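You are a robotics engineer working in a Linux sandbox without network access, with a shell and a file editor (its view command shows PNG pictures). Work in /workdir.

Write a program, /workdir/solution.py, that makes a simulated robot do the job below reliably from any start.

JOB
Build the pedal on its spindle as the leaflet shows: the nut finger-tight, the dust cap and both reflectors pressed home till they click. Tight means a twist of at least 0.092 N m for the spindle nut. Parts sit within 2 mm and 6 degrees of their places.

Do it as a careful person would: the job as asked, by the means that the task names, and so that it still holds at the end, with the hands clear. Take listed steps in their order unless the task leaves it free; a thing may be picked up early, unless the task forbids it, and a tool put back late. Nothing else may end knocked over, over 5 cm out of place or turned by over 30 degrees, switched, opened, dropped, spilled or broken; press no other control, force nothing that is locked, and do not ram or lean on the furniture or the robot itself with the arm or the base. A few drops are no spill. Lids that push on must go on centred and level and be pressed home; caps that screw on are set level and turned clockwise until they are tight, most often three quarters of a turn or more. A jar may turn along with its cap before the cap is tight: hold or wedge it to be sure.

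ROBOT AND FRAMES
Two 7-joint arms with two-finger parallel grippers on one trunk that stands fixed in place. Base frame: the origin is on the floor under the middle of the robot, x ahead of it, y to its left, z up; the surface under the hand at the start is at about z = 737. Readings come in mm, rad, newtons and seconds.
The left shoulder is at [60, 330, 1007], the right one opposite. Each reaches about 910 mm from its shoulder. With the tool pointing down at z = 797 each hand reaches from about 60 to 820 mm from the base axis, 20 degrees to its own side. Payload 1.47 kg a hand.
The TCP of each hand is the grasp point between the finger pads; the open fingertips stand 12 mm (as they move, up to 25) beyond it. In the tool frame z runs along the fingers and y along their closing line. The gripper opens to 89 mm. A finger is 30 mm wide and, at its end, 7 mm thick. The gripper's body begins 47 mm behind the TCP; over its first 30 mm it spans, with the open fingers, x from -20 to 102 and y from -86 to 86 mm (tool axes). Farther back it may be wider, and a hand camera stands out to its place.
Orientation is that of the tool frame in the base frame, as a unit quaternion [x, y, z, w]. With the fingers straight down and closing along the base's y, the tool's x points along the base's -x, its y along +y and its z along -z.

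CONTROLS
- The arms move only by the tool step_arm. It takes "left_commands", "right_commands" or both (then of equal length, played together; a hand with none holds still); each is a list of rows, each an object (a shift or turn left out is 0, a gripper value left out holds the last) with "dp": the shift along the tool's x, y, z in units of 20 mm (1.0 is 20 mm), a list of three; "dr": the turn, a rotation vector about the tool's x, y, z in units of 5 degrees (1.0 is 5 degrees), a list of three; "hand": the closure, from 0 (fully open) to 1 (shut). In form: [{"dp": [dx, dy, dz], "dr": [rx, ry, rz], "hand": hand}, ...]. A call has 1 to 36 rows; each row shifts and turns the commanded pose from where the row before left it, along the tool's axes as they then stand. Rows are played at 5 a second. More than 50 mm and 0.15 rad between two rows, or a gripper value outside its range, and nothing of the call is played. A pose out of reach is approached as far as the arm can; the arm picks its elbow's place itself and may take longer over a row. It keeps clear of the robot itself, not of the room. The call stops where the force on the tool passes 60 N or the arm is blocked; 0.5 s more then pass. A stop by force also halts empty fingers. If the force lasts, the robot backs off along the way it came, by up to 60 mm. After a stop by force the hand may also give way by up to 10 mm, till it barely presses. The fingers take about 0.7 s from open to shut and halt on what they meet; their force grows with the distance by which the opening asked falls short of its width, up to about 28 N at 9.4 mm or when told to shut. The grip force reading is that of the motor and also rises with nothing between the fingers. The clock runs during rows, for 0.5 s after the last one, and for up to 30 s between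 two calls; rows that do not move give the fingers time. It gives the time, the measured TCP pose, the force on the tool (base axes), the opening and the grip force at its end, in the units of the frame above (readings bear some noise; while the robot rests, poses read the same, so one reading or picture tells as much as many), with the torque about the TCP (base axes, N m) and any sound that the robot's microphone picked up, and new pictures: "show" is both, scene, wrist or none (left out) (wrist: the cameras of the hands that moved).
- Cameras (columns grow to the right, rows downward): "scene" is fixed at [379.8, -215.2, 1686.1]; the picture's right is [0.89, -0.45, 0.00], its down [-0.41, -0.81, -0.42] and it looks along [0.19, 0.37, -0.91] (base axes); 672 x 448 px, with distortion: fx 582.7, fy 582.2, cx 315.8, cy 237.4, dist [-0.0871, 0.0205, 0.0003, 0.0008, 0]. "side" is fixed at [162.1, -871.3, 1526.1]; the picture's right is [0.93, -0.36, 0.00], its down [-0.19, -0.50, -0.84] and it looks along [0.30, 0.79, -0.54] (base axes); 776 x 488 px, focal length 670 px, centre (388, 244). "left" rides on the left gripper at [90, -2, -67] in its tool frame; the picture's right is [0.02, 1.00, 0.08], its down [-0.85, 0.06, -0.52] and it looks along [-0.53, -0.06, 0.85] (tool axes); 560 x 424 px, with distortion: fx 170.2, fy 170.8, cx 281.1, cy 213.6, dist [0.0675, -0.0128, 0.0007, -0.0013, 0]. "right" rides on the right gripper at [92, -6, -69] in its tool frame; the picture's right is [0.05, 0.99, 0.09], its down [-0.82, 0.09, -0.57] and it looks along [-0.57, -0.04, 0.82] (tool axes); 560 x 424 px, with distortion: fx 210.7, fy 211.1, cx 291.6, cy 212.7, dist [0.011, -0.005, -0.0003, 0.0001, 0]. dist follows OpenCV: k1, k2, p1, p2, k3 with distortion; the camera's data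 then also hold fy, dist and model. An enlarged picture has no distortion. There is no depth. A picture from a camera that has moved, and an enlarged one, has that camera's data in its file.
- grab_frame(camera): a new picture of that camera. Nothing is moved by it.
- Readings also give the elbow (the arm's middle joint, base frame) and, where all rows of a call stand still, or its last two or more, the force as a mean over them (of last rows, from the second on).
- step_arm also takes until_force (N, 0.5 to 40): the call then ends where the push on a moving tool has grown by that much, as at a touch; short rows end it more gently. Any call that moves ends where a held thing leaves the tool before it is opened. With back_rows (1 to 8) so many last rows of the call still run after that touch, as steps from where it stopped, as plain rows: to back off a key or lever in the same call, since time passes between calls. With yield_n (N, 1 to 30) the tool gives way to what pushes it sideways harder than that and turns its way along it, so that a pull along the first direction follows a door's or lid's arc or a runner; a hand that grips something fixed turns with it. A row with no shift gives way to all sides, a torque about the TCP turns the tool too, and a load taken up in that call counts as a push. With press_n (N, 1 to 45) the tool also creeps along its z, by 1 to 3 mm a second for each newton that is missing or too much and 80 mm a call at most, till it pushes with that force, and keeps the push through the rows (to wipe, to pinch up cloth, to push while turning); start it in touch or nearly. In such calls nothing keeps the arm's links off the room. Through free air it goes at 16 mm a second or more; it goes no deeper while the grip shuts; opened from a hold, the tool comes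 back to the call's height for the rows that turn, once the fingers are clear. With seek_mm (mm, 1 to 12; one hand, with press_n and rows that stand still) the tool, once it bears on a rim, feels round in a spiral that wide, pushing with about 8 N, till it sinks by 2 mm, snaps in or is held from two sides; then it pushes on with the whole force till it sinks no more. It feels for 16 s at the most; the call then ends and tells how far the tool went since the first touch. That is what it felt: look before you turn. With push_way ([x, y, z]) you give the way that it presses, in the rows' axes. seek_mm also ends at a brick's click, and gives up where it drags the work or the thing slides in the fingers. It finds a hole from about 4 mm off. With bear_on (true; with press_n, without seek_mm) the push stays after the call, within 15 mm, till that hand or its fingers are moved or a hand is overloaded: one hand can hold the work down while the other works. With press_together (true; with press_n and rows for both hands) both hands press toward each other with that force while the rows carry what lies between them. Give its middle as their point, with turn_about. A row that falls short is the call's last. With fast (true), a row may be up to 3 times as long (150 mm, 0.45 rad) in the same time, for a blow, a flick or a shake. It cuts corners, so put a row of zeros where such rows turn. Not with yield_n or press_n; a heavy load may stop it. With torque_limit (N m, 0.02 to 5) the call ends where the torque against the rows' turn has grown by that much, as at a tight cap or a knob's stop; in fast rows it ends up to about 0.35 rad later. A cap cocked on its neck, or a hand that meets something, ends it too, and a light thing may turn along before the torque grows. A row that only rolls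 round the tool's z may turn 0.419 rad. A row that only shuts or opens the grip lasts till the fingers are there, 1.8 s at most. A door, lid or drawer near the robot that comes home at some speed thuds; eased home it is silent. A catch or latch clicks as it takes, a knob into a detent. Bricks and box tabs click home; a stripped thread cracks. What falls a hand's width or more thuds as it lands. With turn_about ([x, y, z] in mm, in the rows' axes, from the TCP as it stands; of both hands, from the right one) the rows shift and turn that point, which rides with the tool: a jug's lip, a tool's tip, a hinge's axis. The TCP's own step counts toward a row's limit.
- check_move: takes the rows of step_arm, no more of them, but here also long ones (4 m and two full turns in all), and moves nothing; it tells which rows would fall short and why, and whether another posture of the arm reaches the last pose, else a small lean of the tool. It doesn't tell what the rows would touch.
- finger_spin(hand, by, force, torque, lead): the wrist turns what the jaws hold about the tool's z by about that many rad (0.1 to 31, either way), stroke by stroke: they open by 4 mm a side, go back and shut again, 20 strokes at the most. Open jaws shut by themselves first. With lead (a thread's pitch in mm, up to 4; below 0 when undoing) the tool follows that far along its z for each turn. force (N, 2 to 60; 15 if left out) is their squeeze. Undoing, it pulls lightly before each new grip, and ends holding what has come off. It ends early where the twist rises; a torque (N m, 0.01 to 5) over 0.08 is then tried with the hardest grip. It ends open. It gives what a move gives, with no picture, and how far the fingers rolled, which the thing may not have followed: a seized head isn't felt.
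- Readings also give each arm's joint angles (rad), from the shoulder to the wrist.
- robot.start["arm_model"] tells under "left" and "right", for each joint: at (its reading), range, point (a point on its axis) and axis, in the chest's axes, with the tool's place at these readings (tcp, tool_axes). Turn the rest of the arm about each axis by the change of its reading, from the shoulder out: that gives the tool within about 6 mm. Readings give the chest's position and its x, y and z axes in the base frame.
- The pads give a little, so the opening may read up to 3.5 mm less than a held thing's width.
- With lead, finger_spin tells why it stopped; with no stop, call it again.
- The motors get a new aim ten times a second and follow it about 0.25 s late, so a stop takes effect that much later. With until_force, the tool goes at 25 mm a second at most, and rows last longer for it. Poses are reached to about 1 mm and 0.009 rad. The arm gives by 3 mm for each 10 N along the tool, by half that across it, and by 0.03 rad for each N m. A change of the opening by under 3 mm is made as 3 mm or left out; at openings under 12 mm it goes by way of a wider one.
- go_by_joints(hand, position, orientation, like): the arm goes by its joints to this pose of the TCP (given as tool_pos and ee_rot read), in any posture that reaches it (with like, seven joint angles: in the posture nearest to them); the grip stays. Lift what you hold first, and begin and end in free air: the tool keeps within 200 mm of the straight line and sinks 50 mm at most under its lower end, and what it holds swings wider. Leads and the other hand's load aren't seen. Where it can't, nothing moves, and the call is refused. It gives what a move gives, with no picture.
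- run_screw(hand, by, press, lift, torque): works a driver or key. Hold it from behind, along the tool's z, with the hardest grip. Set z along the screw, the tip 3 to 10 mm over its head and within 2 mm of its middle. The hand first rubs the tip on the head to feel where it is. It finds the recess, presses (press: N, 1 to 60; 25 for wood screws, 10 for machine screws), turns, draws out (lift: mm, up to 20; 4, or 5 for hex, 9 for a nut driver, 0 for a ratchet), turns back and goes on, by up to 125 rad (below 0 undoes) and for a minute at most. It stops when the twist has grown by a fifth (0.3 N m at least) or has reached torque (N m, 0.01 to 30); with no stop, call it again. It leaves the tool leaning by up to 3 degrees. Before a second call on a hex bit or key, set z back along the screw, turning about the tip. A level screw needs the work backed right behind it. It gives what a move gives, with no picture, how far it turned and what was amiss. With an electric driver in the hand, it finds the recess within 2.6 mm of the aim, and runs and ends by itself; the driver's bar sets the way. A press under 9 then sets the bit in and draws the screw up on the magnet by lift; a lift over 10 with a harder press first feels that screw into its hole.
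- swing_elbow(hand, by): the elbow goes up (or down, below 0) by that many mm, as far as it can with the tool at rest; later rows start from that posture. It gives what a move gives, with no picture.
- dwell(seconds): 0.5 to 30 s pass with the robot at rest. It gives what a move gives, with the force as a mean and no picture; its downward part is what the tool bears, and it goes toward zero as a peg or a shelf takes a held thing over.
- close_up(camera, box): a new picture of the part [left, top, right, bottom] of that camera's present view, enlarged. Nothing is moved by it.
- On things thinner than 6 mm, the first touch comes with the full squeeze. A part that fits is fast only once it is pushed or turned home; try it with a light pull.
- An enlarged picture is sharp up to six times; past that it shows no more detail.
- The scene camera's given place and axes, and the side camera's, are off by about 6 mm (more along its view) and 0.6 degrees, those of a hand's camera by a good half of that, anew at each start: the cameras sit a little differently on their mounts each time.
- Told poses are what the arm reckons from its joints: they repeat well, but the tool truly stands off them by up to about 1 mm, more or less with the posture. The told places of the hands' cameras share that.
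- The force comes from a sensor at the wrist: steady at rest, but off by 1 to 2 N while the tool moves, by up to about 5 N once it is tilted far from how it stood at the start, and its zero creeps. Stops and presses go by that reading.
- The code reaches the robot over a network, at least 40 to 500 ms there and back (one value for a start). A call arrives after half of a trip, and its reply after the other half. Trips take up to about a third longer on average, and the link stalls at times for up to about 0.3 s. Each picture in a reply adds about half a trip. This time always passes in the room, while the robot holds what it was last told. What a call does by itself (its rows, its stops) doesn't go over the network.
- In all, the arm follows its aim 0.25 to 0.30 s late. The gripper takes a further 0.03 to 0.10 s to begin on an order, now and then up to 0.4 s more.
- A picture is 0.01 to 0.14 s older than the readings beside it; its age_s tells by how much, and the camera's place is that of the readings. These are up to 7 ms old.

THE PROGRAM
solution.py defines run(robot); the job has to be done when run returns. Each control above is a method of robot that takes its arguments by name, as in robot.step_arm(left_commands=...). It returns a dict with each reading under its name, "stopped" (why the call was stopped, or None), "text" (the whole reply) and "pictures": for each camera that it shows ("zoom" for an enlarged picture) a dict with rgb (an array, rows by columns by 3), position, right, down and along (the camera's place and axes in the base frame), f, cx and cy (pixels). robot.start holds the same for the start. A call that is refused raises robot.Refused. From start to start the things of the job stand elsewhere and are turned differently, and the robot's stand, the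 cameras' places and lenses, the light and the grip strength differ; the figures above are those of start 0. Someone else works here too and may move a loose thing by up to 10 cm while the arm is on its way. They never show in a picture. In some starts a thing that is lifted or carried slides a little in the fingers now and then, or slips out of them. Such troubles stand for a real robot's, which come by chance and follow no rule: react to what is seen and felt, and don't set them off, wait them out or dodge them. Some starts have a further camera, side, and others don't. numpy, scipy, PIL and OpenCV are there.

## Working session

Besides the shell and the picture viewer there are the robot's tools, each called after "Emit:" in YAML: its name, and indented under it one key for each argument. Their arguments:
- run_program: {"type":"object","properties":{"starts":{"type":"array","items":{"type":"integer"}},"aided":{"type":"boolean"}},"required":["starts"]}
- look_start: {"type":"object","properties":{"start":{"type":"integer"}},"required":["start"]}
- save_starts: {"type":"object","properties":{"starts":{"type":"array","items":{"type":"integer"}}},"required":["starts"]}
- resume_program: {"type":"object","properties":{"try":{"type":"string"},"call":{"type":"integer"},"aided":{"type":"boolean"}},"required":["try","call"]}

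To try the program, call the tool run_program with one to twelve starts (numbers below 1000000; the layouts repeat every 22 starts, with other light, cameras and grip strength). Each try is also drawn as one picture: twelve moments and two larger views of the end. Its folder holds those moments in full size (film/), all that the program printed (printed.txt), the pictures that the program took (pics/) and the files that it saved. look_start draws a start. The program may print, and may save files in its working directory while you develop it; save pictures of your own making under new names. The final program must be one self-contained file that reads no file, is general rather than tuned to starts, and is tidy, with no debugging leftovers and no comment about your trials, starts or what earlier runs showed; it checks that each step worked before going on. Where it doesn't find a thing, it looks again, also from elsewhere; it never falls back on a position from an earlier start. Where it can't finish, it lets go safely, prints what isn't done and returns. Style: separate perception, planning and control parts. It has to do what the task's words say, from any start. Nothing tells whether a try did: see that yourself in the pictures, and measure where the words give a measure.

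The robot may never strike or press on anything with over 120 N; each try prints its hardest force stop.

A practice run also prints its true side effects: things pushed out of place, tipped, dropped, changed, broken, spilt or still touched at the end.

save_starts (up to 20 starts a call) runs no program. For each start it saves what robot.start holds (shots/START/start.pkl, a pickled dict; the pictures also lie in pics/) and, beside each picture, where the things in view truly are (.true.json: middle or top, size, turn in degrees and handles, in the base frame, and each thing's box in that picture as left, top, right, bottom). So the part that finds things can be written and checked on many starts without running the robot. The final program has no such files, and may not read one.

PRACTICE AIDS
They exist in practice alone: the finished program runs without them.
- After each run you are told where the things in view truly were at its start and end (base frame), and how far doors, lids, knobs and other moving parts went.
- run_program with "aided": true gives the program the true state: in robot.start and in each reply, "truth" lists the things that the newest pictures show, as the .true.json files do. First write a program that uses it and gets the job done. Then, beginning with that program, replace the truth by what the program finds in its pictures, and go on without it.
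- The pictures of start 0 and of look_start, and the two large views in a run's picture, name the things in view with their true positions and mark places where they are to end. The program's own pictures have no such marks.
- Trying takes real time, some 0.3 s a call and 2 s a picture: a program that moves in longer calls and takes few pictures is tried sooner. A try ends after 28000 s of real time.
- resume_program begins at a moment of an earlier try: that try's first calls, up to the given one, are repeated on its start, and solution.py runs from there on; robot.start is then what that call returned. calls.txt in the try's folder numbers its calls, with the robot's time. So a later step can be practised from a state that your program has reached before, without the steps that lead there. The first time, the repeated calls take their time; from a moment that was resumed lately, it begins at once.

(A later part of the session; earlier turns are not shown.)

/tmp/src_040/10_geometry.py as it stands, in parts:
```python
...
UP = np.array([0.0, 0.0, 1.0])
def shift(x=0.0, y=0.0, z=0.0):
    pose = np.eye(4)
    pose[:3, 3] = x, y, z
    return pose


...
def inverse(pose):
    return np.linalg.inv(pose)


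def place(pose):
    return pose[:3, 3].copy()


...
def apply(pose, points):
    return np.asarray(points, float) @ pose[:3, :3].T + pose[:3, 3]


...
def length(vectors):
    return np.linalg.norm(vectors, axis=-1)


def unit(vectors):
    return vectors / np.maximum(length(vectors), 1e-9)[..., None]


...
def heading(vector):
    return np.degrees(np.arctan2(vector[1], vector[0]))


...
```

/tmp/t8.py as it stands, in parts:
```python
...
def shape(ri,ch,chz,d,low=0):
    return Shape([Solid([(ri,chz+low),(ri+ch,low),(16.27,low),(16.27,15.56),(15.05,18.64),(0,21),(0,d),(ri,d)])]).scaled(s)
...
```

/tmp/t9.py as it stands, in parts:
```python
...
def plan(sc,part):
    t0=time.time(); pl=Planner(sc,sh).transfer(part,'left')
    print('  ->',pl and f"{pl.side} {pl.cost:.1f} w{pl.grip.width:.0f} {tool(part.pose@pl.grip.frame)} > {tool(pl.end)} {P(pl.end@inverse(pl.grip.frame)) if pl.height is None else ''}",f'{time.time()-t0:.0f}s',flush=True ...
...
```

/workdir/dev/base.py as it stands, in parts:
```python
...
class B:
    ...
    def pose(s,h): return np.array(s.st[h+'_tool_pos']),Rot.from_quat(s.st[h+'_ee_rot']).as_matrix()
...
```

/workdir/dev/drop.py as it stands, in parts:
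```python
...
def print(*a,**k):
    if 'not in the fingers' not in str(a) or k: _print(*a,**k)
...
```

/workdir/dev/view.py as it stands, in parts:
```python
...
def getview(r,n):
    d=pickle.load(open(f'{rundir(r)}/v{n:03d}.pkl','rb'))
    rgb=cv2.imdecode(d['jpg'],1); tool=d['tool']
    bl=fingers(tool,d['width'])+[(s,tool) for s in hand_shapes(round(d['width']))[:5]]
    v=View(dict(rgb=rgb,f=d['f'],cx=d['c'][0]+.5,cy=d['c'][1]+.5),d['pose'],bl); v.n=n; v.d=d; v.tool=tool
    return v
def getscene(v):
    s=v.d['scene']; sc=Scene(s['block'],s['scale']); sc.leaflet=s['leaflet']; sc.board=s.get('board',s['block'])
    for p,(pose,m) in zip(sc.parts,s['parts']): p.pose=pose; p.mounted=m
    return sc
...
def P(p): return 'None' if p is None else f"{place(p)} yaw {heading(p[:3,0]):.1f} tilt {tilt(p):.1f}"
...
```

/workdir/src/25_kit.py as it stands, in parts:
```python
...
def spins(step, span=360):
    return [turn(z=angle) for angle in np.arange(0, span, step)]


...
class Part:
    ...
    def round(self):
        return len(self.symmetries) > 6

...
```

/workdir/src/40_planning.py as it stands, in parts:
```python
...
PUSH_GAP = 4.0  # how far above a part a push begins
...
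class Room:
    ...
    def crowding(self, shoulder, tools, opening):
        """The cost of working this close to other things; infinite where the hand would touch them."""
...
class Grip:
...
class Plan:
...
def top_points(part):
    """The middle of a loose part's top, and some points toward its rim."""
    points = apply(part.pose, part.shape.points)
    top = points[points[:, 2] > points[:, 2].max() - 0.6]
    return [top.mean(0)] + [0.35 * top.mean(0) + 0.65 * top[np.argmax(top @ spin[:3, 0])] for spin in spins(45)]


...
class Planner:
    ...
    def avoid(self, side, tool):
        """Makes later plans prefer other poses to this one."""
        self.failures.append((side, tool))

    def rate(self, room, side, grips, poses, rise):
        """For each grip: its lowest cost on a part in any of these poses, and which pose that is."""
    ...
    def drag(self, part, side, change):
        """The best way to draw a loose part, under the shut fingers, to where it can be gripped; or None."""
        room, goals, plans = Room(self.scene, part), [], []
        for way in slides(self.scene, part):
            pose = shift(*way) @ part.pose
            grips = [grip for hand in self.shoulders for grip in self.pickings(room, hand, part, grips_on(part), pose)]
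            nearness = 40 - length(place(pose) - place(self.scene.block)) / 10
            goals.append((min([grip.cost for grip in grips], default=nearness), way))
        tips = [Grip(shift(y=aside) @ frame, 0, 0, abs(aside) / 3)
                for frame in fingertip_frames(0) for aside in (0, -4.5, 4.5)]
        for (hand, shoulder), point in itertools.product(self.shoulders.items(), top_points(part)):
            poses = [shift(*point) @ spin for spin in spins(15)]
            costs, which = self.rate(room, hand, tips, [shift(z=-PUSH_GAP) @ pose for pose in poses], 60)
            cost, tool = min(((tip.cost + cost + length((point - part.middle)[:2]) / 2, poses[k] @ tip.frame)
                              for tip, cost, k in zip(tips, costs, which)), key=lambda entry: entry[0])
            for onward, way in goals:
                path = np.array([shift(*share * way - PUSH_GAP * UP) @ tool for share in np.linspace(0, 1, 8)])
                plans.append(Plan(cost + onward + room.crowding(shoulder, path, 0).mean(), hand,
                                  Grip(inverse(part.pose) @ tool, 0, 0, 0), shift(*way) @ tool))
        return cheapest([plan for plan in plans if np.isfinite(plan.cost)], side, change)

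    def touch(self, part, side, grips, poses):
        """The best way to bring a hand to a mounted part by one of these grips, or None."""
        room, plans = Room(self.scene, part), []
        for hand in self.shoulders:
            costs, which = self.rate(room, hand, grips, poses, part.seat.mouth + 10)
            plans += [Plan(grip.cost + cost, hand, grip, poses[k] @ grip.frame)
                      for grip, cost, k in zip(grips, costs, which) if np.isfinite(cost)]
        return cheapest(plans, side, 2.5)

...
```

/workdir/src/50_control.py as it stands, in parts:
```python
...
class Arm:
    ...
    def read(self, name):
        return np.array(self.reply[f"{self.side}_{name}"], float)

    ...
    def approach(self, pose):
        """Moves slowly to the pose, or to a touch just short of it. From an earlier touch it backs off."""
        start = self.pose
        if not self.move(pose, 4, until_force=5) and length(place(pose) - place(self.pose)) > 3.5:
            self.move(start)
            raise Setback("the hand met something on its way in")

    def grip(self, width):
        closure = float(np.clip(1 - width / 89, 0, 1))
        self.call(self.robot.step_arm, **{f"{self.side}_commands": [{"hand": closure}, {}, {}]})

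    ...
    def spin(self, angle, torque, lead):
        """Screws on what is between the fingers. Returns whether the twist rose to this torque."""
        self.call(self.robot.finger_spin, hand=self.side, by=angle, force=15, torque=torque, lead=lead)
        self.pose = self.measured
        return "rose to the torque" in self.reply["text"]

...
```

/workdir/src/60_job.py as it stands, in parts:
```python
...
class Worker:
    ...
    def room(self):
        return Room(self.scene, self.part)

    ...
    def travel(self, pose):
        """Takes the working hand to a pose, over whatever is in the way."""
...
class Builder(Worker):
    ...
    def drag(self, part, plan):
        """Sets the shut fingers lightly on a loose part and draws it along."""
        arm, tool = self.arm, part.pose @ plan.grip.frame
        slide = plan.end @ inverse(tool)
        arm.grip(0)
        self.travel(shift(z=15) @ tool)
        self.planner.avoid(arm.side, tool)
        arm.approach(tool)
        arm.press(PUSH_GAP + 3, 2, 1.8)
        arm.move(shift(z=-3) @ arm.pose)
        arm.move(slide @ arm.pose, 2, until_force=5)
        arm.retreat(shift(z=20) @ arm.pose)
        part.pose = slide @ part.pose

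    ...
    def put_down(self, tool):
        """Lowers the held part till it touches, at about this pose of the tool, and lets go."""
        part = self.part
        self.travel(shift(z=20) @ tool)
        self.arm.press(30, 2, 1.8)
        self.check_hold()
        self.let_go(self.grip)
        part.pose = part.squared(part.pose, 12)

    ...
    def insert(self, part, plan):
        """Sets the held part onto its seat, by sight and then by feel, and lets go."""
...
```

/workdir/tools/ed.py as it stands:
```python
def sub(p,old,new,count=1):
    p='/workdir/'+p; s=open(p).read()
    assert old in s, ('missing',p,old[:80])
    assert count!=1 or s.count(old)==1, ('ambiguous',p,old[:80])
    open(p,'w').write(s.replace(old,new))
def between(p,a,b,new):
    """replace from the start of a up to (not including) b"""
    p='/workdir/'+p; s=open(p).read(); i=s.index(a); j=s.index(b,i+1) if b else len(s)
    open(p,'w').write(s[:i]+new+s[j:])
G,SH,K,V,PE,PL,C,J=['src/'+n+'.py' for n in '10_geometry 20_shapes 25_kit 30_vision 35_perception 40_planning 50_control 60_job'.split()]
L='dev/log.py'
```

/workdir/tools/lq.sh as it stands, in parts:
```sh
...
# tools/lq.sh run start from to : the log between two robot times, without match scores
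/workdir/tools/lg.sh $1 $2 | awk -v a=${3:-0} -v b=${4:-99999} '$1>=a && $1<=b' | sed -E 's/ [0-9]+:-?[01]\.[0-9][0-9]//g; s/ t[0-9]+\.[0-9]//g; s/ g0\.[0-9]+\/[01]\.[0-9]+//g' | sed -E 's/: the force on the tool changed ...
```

```bash
cd /workdir && python3 - <<'EOF'
import sys
sys.path.insert(0,'/workdir/tools')
from ed import *
sub(PL,'''    return [top.mean(0)] + [0.35 * top.mean(0) + 0.65 * top[np.argmax(top @ spin[:3, 0])] for spin in spins(45)]
''','''    middle, rim = top.mean(0), [top[np.argmax(top @ spin[:3, 0])] for spin in spins(30)]
    return [middle] + [middle + share * (point - middle) for point, share in zip(rim, itertools.cycle((0.3, 0.6)))]
''')
between(PL,'''        tips = [Grip(shift(y=aside)''','''    def touch(self''','''        tips = [Grip(shift(0, aside, -PUSH_GAP) @ frame, 0, 0, abs(aside) / 3)
                for frame in fingertip_frames(0) for aside in (0, -6.5, 6.5)]
        for (hand, shoulder), point in itertools.product(self.shoulders.items(), top_points(part)):
            poses, offset = [shift(*point) @ spin for spin in spins(15)], point - part.middle
            costs, which = self.rate(room, hand, tips, poses, 60)
            costs += [tip.cost for tip in tips]
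            for k, (onward, way) in itertools.product(np.argsort(costs)[:min(np.isfinite(costs).sum(), 2)], goals):
                tool = poses[which[k]] @ tips[k].frame
                path = np.array([shift(*share * way) @ tool for share in np.linspace(0.15, 1, 6)])
                tipping = 40 * (length((offset + offset[2] * unit(way))[:2]) / part.shape.radius) ** 2
                plans.append(Plan(costs[k] + onward + tipping + room.crowding(shoulder, path, 0).mean(), hand,
                                  Grip(inverse(part.pose) @ tool, 0, 0, 0), path[-1]))
        return cheapest([plan for plan in plans if np.isfinite(plan.cost)], side, change)

''')
sub(J,'''        self.travel(shift(z=15) @ tool)
        self.planner.avoid(arm.side, tool)
        arm.approach(tool)
''','''        self.travel(shift(z=20) @ tool)
        self.planner.avoid(arm.side, tool)
        arm.approach(shift(z=PUSH_GAP) @ tool)
''')
EOF
cat > /tmp/d.py <<'EOF'
exec(open('/workdir/dev/view.py').read().split("if __name__")[0])
SH={'left':np.array([60,330,1007.]),'right':np.array([60,-330,1007.])}
def T(P): return f"{place(P).round(0)} face {heading(np.cross(UP,P[:3,1])*-1):.0f} lean {np.degrees(np.arcsin(P[2,0])):.0f}"
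_c=cheapest
def cheapest(plans,*a):
    for p in sorted(plans,key=lambda p:p.cost)[:4]: print('  ',p.side,round(p.cost,1),T(part.pose@p.grip.frame),place(p.end)-place(part.pose@p.grip.frame),'mid in tool',apply(inverse(p.grip.frame),part.shape.middle))
    return _c(plans,*a)
for n in (20,30,60):
    sc=getscene(getview('50/190',n)); part=sc.parts[4]; t=time.time(); print(n,part.middle-place(sc.block),P(part.pose)); Planner(sc,SH).drag(part,'left',0); print(time.time()-t)
EOF
python3 /tmp/d.py
```

```text
20 [-17.87  15.    29.12] [608.79 -10.23 781.62] yaw 36.2 tilt 0.0
   left 42.6 [602.   3. 816.] face 90 lean 52 [-14.   0.   0.] mid in tool [-15.84  -6.68  28.21]
   right 45.7 [595.  -4. 816.] face -165 lean 52 [-24.25 -14.     0.  ] mid in tool [-16.48   9.22  27.38]
   right 48.3 [595.  -4. 816.] face -165 lean 52 [-12.12  -7.     0.  ] mid in tool [-16.48   9.22  27.38]
   left 50.4 [602.   3. 816.] face 90 lean 52 [-24.25  14.     0.  ] mid in tool [-15.84  -6.68  28.21]
3.4356861114501953
30 [-19.98  14.72  30.93] [603.93 -10.9  786.44] yaw 78.1 tilt 90.0
   right 55.3 [595.  -9. 818.] face -165 lean 52 [-7.   12.12  0.  ] mid in tool [-17.89   5.65  28.56]
   right 55.9 [597.  -6. 818.] face -165 lean 52 [-14.   0.   0.] mid in tool [-19.49   8.11  26.57]
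   left 57.0 [600.  -4. 818.] face 90 lean 52 [-7.   12.12  0.  ] mid in tool [-20.28  -7.85  25.6 ]
   left 57.0 [600.  -4. 818.] face 90 lean 52 [-7.   12.12  0.  ] mid in tool [-20.28  -7.85  25.6 ]
1.6899216175079346
60 [-18.55  14.51  29.02] [608.32 -10.88 779.92] yaw 42.5 tilt 0.0
   left 38.5 [596.  -3. 814.] face 180 lean 52 [14.   24.25  0.  ] mid in tool [-16.     7.96  28.  ]
   right 39.0 [599.  -0. 814.] face 180 lean 52 [-14.   0.   0.] mid in tool [-17.91  10.48  25.51]
   left 43.9 [599.  -0. 814.] face 180 lean 52 [-14.   0.   0.] mid in tool [-17.91  10.48  25.51]
   right 45.2 [599.  -0. 814.] face 0 lean -53 [-14.   0.   0.] mid in tool [ 17.91 -10.48  25.51]
3.1687889099121094
```

```bash
cd /workdir && wc -l src/*.py && cat tools/build.sh
```

```text
    23 src/00_head.py
   104 src/10_geometry.py
   256 src/20_shapes.py
   206 src/25_kit.py
   181 src/30_vision.py
   427 src/35_perception.py
   378 src/40_planning.py
   226 src/50_control.py
   502 src/60_job.py
  2303 total
#!/bin/sh
# usage: tools/build.sh [extra dev files...]
cd /workdir && cat src/*.py "$@" > solution.py && python3 -m py_compile solution.py && wc -l solution.py
```

```bash
cd /workdir && cat src/60_job.py
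```

```text
# ---------------------------------------------------------------------------------------------
# The job: moving about and looking
# ---------------------------------------------------------------------------------------------

TABLE = 737.0  # its rough height, till the cameras have measured it
OVERVIEWS = [(600, 60), (600, -120), (560, 260), (560, -260), (480, 0), (690, 150), (690, -150)]
NUT_LEAD = 1.25  # mm a turn
NUT_SNUG, NUT_TIGHT = 0.05, 0.145  # N m; tight is well over the 0.092 asked for


class Worker:
    """The two arms with their cameras. One works at a time while the other is parked."""

    def __init__(self, robot):
        self.arms = {side: Arm(robot, side) for side in ("left", "right")}
        self.cameras = {side: Camera(robot, side, arm.pose) for side, arm in self.arms.items()}
        self.arm = self.arms["right"]
        self.scene = self.planner = None
        self.lookouts = itertools.cycle(OVERVIEWS)
        self.part = self.grip = self.source = None  # what the working hand holds, how, and where it took it

    @property
    def load(self):
        return [apply(inverse(self.grip.frame), self.part.shape.points)] if self.part else []

    @property
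    def room(self):
        return Room(self.scene, self.part)

    def check_hold(self):
        if self.part and self.arm.width < self.grip.width - min(3.5, self.grip.width / 2):
            part, self.part = self.part, None
            pose = self.arm.pose @ inverse(self.grip.frame)
            part.mounted = length((pose - self.scene.home(part))[:2, 3]) < 4  # its seat is then the first place to look
            part.pose = pose if part.mounted else None
            raise Setback(f"the {part.name} is not in the fingers")

    def travel(self, pose):
        """Takes the working hand to a pose, over whatever is in the way."""
        arm = self.arm
        for attempt, tolerance in enumerate((1.2, 1.5, 1.5, 2.5)):
            corners = [pose] if self.scene is None else route(
                self.room, arm.shoulder, arm.pose, pose, arm.width, self.load, arm.twist)
            poses = self.way_through(corners) + [pose] * 3
            for leg in np.array_split(poses, len(poses) // 9 + 1):
                if len(poses) > 7:
                    self.mind_elbow()
                start = arm.pose
                going = arm.play(leg)
                self.check_hold()
                if not going:
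                    arm.move(start, 25)
                    self.ease(afresh=attempt == 1)
                    break
            if arm.reached(pose, tolerance):
                return
        raise Setback(f"the {arm.side} hand did not get where it was sent")

    def mind_elbow(self):
        """Keeps the elbow up. The tool may waver as it swings, so that waits for free air."""
        arm = self.arm
        if arm.elbow_astray and (
                self.scene is None or self.room.lift(arm.shoulder, arm.pose[None], arm.width, TRAVEL, self.load) < 2):
            arm.raise_elbow()

    def ease(self, afresh=False):
        """Brings the working arm back into an easy posture if it has left it."""
        arm = self.arm
        if arm.wound or afresh:
            arm.move(shift(z=max(TABLE + 300 - arm.pose[2, 3], 0)) @ arm.pose, 25)
            any(arm.unwind(placed(parking(arm.shoulder), arm.shoulder * [1, aside, 1] + [ahead, 0, 75]))
                for ahead, aside in ((440, 0.4), (360, 0.7), (500, 0.1)))
        self.mind_elbow()

    def park(self):
        self.ease()
        self.travel(parking(self.arm.shoulder))
        self.arm.grip(13)

    def way_through(self, corners):
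        arm, poses = self.arm, []
        for start, end in zip([arm.pose, *corners], corners):
            poses += sweep(arm.shoulder, start, end, 0.0 if poses else arm.twist)
        return poses[1:]

    def use(self, side):
        """Makes this the working hand."""
        if side != self.arm.side:
            self.park()
            self.arm = self.arms[side]
        self.ease()
        camera = self.cameras[side]
        for x, y in ((560, 280), (600, 120), (660, 300)):
            if camera.calibrated:
                break
            self.travel(overview(x, np.copysign(y, self.arm.shoulder[1]), TABLE))
            self.arm.grip(24)
            sightings = camera.sight_fingers(self.arm.width, (0, 1))
            self.arm.grip(89)
            camera.calibrate(sightings + [s for k in (0, 1) for s in camera.sight_fingers(self.arm.width, (k,))])

    def look(self, points):
        arm, camera = self.arm, self.cameras[self.arm.side]
        picture, arm.pose = camera.shoot(apply(inverse(arm.pose), points))
        blockers = fingers(arm.pose, arm.width) + [(shape, arm.pose) for shape in hand_shapes(round(arm.width))[:5]]
        return View(picture, arm.pose @ camera.mount, blockers)

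    def look_twice(self, tool, points):
        """Two views of the points from above this pose of the tool."""
        arm, views = self.arm, []
        pair = viewpoints(self.room, arm.shoulder, tool, arm.width, self.load)
        for pose in sorted(pair, key=lambda pose: length(place(pose) - place(arm.pose))):
            self.travel(pose)
            views.append(self.look(points))
            if self.part:
                views[-1].blockers.append((self.part.shape, arm.pose @ inverse(self.grip.frame)))
        return views

    def look_at_fixture(self, tool):
        scene = self.scene
        shown = [(scene.block_shape, scene.block)] + [(part.shape, part.pose) for part in scene.parts if part.mounted]
        views = self.look_twice(tool, around(np.vstack([apply(pose, shape.points) for shape, pose in shown]), 7))
        if not measure_fixture(views, scene):
            self.planner.avoid(self.arm.side, tool)
            self.find_board(600, scene.block[1, 3])
            raise Setback("the spindle did not show where it was")
        return views

    def hover(self, x, y):
        """Takes a camera high above this place."""
        y = np.clip(y, -300, 300)
        beyond = y * np.sign(self.arm.shoulder[1]) < -130
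        self.use(("left" if y > 0 else "right") if beyond and not self.part else self.arm.side)
        self.travel(overview(x, y, TABLE))
        if not self.part and self.arm.width < 85:
            self.arm.grip(89)

    def map_table(self, low, high, height, cell):
        corners = [(x, y, height) for x in (low[0], high[0]) for y in (low[1], high[1])]
        return Overhead(self.look(corners), low, high, height, cell)

    def survey(self):
        """Finds the spindle's block, and from two views of it the height of the table and the kit's size."""
        self.use("left")
        for x, y in OVERVIEWS:
            self.hover(x, y)
            overhead = self.map_table((x - 220, y - 400), (x + 300, y + 300), TABLE + 38, 3)
            for point in block_spots(overhead):
                first = sight_block(self.look(around([point, point + 50 * UP], 95)), point - 26 * UP)
                if first is None:
                    continue
                self.travel(overview(x, y - np.copysign(220, y or -self.arm.shoulder[1]), TABLE))
                second = sight_block(self.look(around([point, point + 50 * UP], 95)), place(first[1]))
                if second is not None:
                    block, scale = size_block([first, second])
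                    self.scene = Scene(board_side(overhead.view, block, scale), scale)
                    self.planner = Planner(self.scene, {side: arm.shoulder for side, arm in self.arms.items()})
                    return
        raise Setback("the spindle was not found")

    def find_board(self, x, y):
        """Looks from above this place whether the board has moved."""
        self.hover(x, y)
        track_board(self.look(around(apply(self.scene.board, self.scene.board_shape.points), 50)), self.scene)

    def search(self, wanted):
        """Looks for all parts whose places are not known, from one place after another till the wanted one is found."""
        scene, middle = self.scene, self.scene.board[1, 3]
        lost = {part: (FOUND, None) for part in scene.parts if part.pose is None}
        for x, y in itertools.islice(self.lookouts, len(OVERVIEWS)):
            self.find_board(x, middle + y)
            if scene.leaflet is None:
                behind = apply(scene.board, [(230, -220, 0), (230, 220, 0)])
                scene.leaflet = find_leaflet(self.look(around(behind, 90)), scene)
            centre = np.array([200 + 0.7 * x, middle + 0.42 * y])
            overheads = [self.map_table(centre + corner, centre + corner + (320, 430), scene.table + 15, 0.8)
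                         for corner in itertools.product((-300, -10), (-410, -20))]
            for part in sorted(lost, key=lambda part: -part.shape.radius):
                lost[part] = best_of([lost[part], *self.follow_up(part, leads(overheads, scene, part))])
                if lost[part][0] > SURE:
                    _, part.pose = lost.pop(part)
            if not any(part is wanted or part.tall for part in lost):
                return
        for part, (_, pose) in lost.items():
            part.pose = pose
        if wanted.pose is None:
            raise Setback(f"the {wanted.name} was not found")

    def follow_up(self, part, points):
        """Yields how well, and in what pose, the part shows at each of these points, till that is plain."""
        for point in points:
            score, pose = recognise(self.look(around(point, 1.3 * part.shape.radius + 10)), self.scene, part, point)
            yield score, pose
            if score > PLAIN:
                return


# ---------------------------------------------------------------------------------------------
# The job: building the pedal
# ---------------------------------------------------------------------------------------------

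class Builder(Worker):
    def adopt(self, plan):
        if plan is None:
            raise Setback("no hand can get at it")
        self.use(plan.side)
        return plan

    def way_to_fetch(self, part, change):
        """A plan for taking a loose part, or else for dragging it into the open; or None."""
        scene, planner = self.scene, self.planner
        plan, outward = planner.transfer(part, self.arm.side, change=change), part.middle - place(scene.block)
        if plan is None and scene.body.seated and length(outward) < 75 and abs(body_skew(scene, outward)) > 20:
            self.turn_body(outward)  # its wings are in the way
            plan = planner.transfer(part, self.arm.side, change=change)
        return plan or planner.drag(part, self.arm.side, change)

    def settle_on_plan(self, part):
        """How to fetch a loose part, after measuring it from where the hand will come."""
        sighted, change = None, 0.5
        for _ in range(8):
            plan = self.way_to_fetch(part, change)
            if plan is None:
                break
            self.use(plan.side)
            arm, tool = self.arm, part.pose @ plan.grip.frame
            if sighted and sighted[0] is arm and length(rotation_vector(inverse(sighted[1]) @ tool)) < 35:
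                return plan
            corners = [shift(z=110) @ tool, tool, shift(z=110) @ tool, shift(z=20) @ plan.end, plan.end]
            if not arm.can_play(self.way_through(corners)):
                self.planner.avoid(arm.side, plan.end if arm.can_play(self.way_through(corners[:3])) else tool)
                continue
            arm.grip(plan.grip.opening)
            if not measure_loose(self.look_twice(tool, around(part.middle, part.shape.radius + 16)), self.scene, part):
                self.planner.avoid(arm.side, tool)
                break
            sighted, change = (arm, tool), 5 * change
        part.pose = None
        raise Setback("it could not be taken from where it was last seen")

    def drag(self, part, plan):
        """Sets the shut fingers lightly on a loose part and draws it along."""
        arm, tool = self.arm, part.pose @ plan.grip.frame
        slide = plan.end @ inverse(tool)
        arm.grip(0)
        self.travel(shift(z=20) @ tool)
        self.planner.avoid(arm.side, tool)
        arm.approach(shift(z=PUSH_GAP) @ tool)
        arm.press(PUSH_GAP + 3, 2, 1.8)
        arm.move(shift(z=-3) @ arm.pose)
        arm.move(slide @ arm.pose, 2, until_force=5)
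        arm.retreat(shift(z=20) @ arm.pose)
        part.pose = slide @ part.pose

    def pick(self, part, plan):
        """Grips a loose part and lifts it off its place."""
        arm, grip, tool = self.arm, plan.grip, part.pose @ plan.grip.frame
        arm.grip(grip.opening)
        self.travel(tool @ shift(z=-STANDOFF))
        self.planner.avoid(arm.side, tool)
        zero = arm.force
        arm.approach(tool)
        arm.grip(0)
        if abs(arm.width - grip.width + 0.5) > 2.5 or not arm.work_free(place(part.pose), zero):
            arm.move(tool)
            self.let_go(grip)
            raise Setback("it did not come away in the fingers")
        self.part, self.grip, self.source = part, grip, tool
        self.check_hold()

    def let_go(self, grip):
        self.arm.grip(grip.opening)
        if self.part:
            self.part.pose, self.part = self.arm.pose @ inverse(grip.frame), None
        self.arm.retreat(self.arm.pose @ shift(z=-STANDOFF))

    def look_at_held(self):
        """Measures how the part sits in the fingers."""
        part, expected = self.part, inverse(self.grip.frame)
        view = self.look(around(apply(self.arm.pose @ expected, part.shape.points), 14))
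        held = measure_held(view, self.arm.pose, part, expected)
        if held is not None:
            self.grip = replace(self.grip, frame=inverse(held))
            if tilt(self.grip.frame @ expected) > 7:
                raise Setback("it has turned in the fingers")

    def put_down(self, tool):
        """Lowers the held part till it touches, at about this pose of the tool, and lets go."""
        part = self.part
        self.travel(shift(z=20) @ tool)
        self.arm.press(30, 2, 1.8)
        self.check_hold()
        self.let_go(self.grip)
        part.pose = part.squared(part.pose, 12)

    def set_aside(self, plan):
        """Puts the held part down where it can be gripped anew."""
        rest = plan.end @ inverse(self.grip.frame)
        self.travel(shift(z=30) @ plan.end)
        self.look_at_held()
        self.put_down(rest @ self.grip.frame)

    def above_seat(self, plan, height):
        """The tool's pose that holds the part this high above where it meets its seat."""
        return aim(self.scene, self.part, inverse(self.grip.frame), plan.end, self.part.seat.mouth + height)

    def touch_down(self, plan, offset, force):
        """Lowers the held part a little way onto its seat. Returns how high above its home it then is."""
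        top = self.part.seat.mouth + 2.5
        self.arm.move(shift(*offset) @ self.above_seat(plan, 2.5))
        return top - self.arm.press(min(9, top + 1 - plan.height), force, 1.8)

    def slide_on(self, plan, offset, inward):
        """Feels the held part onto its seat, from this far off the middle. Returns whether it has caught."""
        arm, seat = self.arm, self.part.seat
        rim = seat.mouth
        if seat.shallow:  # a touch off centre tells just how high the rim is
            rim = self.touch_down(plan, 3 * arm.pose[:3, 1], 2)
            arm.move(shift(z=4) @ arm.pose)
        height = self.touch_down(plan, offset, 5) + seat.mouth - rim
        if seat.threaded:
            return height < seat.caught and self.start_thread()
        for _ in range(3):
            if self.part.keyed and height > seat.mouth - 5:  # the slot's lips are lower than its back
                arm.move(shift(*1.1 * inward) @ arm.pose)
                height -= arm.press(6, 4, 1.8)
        if plan.height < height < max(seat.mouth - 1.5, seat.caught):
            height -= arm.press(height - plan.height + 1, 8, 4)
        return height < seat.caught

    def insert(self, part, plan):
        """Sets the held part onto its seat, by sight and then by feel, and lets go."""
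        scene, arm = self.scene, self.arm
        for aside, outward in ((0, 0), (0, 1.4), (0.8, 1.4), (-0.8, 1.4), (0, 3)):
            self.look_at_fixture(self.above_seat(plan, 0))  # a miss may turn the body or shift the block
            self.look_at_held()
            self.travel(self.above_seat(plan, 7))
            self.look_at_held()
            inward = -np.sign(part.seat.home[0, 3]) * scene.home(part)[:3, 0]
            unsure = np.cross(UP, inward if part.keyed else arm.pose[:3, 1])
            caught = self.slide_on(plan, aside * unsure - outward * inward, inward)
            self.check_hold()
            if caught:
                self.let_go(self.grip)
                part.mounted, part.locked = True, part.seat.clicks and arm.clicked
                return
            arm.move(self.above_seat(plan, 7))
        self.planner.avoid(arm.side, plan.end)
        self.grip = replace(self.grip, misses=self.grip.misses + 1)
        raise Setback("it did not go on")

    def start_thread(self):
        """Turns the held nut on the spindle's tip till a light pull no longer lifts it. Returns whether it holds."""
        arm, axis = self.arm, place(self.scene.block)
        for _ in range(3):
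            arm.play([shift(z=-2.5) @ about(axis, turn(z=-angle)) @ arm.pose for angle in range(0, 31, 5)])
            arm.move(arm.measured)
            if arm.is_held_down():
                return True
        return False

    def push(self, part, plan):
        """Presses a mounted part down with the ends of the fingers."""
        arm, seat = self.arm, part.seat
        proud = apply(part.pose, part.shape.points)[:, 2].max() - apply(self.scene.home(part), part.shape.high)[2]
        tool = shift(z=proud) @ plan.end
        clear = shift(z=max(seat.mouth - proud, 10)) @ tool
        arm.grip(seat.opening)
        self.travel(clear)
        self.planner.avoid(arm.side, plan.end)
        arm.approach(tool)
        if seat.clicks:
            arm.press(PUSH_GAP + proud + 6, seat.force, 3.5, to_click=True)
            stuck = not arm.clicked
        else:
            part.resistance = min(part.resistance, arm.work_down(proud, seat.force, place(self.scene.block)))
            stuck = part.resistance == seat.force and arm.pose[2, 3] > plan.end[2, 3] + 2
        if stuck and part is not self.scene.body:  # the body is a loose fit, and its neck is thin
            arm.press_hardest()
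        arm.grip(arm.width + 8)
        part.locked |= arm.clicked
        arm.retreat(shift(z=clear[2, 3] - arm.pose[2, 3]) @ arm.pose)

    def tighten(self, nut, plan):
        """Runs the nut down its thread, and does the last of it slowly so that the block doesn't turn along."""
        arm = self.arm
        tool = shift(z=max(height_above_home(self.scene, nut), 0)) @ plan.end
        arm.grip(plan.grip.opening)
        self.travel(shift(z=15) @ tool)
        arm.approach(tool)
        for _ in range(6):
            nut.locked = arm.spin(31, NUT_SNUG, NUT_LEAD) and arm.wrench(NUT_TIGHT)
            if nut.locked or arm.width < plan.grip.width or arm.pose[2, 3] < plan.end[2, 3] - 1:
                break
        arm.grip(plan.grip.opening)
        arm.retreat(shift(z=20) @ arm.pose)

    def drive_home(self, part):
        """Pushes or screws a mounted part down till it is seen at home, and has clicked or is tight."""
        scene, threaded = self.scene, part.seat.threaded
        choose, act = (self.planner.tighten, self.tighten) if threaded else (self.planner.push, self.push)
        self.planner.failures.clear()
        seen_by, unseen = None, 0
        for _ in range(7):
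            plan = self.adopt(choose(part, self.arm.side))
            if seen_by is self.arm:  # the two arms' frames differ, so each goes by its own camera
                act(part, plan)
            self.arm.grip(70)
            views = self.look_at_fixture(plan.end)
            if part is scene.body or measure_mounted(views, scene, part):
                seen_by, unseen = self.arm, 0
                if abs(height_above_home(scene, part)) < 1.3 and (part.locked or not (threaded or part.seat.clicks)):
                    part.seated = True
                    return
                continue
            seen_by, unseen = None, unseen + 1
            self.planner.avoid(self.arm.side, plan.end)
            if unseen == 3:
                part.pose, part.mounted = None, False
                raise Setback("it did not stay on")
        raise Setback("it did not go home")

    def turn_body(self, way):
        """Turns the body on the spindle till a broad side of it faces this way."""
        scene, body = self.scene, self.scene.body
        for _ in range(4):
            if abs(body_skew(scene, way)) < 2.5:
                return
            plan = self.adopt(self.planner.swivel(body, self.arm.side, -body_skew(scene, way)))
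            frame = inverse(body.pose) @ plan.end
            self.arm.grip(plan.grip.opening)
            self.look_at_fixture(plan.end)
            self.travel(body.pose @ frame @ shift(z=-40))
            self.arm.approach(body.pose @ frame)
            self.arm.grip(plan.grip.width - 4)
            self.arm.move(about(place(body.pose), turn(z=-body_skew(scene, way))) @ self.arm.pose, 5)
            self.let_go(plan.grip)
            self.planner.avoid(self.arm.side, plan.end)
            self.look_at_fixture(plan.end)
        raise Setback("the body did not stay as it was turned")

    def fit(self, part):
        """One step of the leaflet, taken up again wherever it went wrong."""
        self.planner.failures.clear()
        setbacks = []
        for _ in range(20):
            try:
                if part.pose is None:
                    self.search(part)
                if not part.mounted and not self.part:
                    plan = self.settle_on_plan(part)
                    if not plan.grip.width:
                        self.drag(part, plan)
                        continue
                    self.pick(part, plan)
                if not part.mounted:
                    plan = self.planner.transfer(part, self.arm.side, replace(self.grip, cost=0))
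                    if plan is None:
                        self.put_down(self.source)
                        continue
                    if plan.height is None:
                        self.set_aside(plan)
                        continue
                    self.insert(part, plan)
                if not part.seated:
                    self.drive_home(part)
                if self.scene.body.mounted:
                    self.turn_body(self.scene.block[:3, 0])  # square on the block, as in the leaflet
                return
            except Setback as setback:
                print(f"{part.name}: {setback}")
                setbacks.append(str(setback))
                if setbacks[-8:] == setbacks[-1:] * 8:
                    break
        raise Setback(f"the {part.name} could not be fitted")

    def withdraw(self):
        """Puts back what is still held, and takes the hand clear."""
        for _ in range(3):
            try:
                if self.part:
                    self.put_down(self.source)
                return self.park()
            except Setback as setback:
                print(f"withdrawing: {setback}")

    def build(self):
        undone = [part.name for part in kit(1.0)]
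        try:
            self.survey()
            for part in self.scene.parts:
                self.fit(part)
                print(f"{undone.pop(0)}: fitted")
        except Setback as setback:
            print(f"Stopped, as {setback}. Not done: {', '.join(undone)}.")
        self.withdraw()


def run(robot):
    Builder(robot).build()
```

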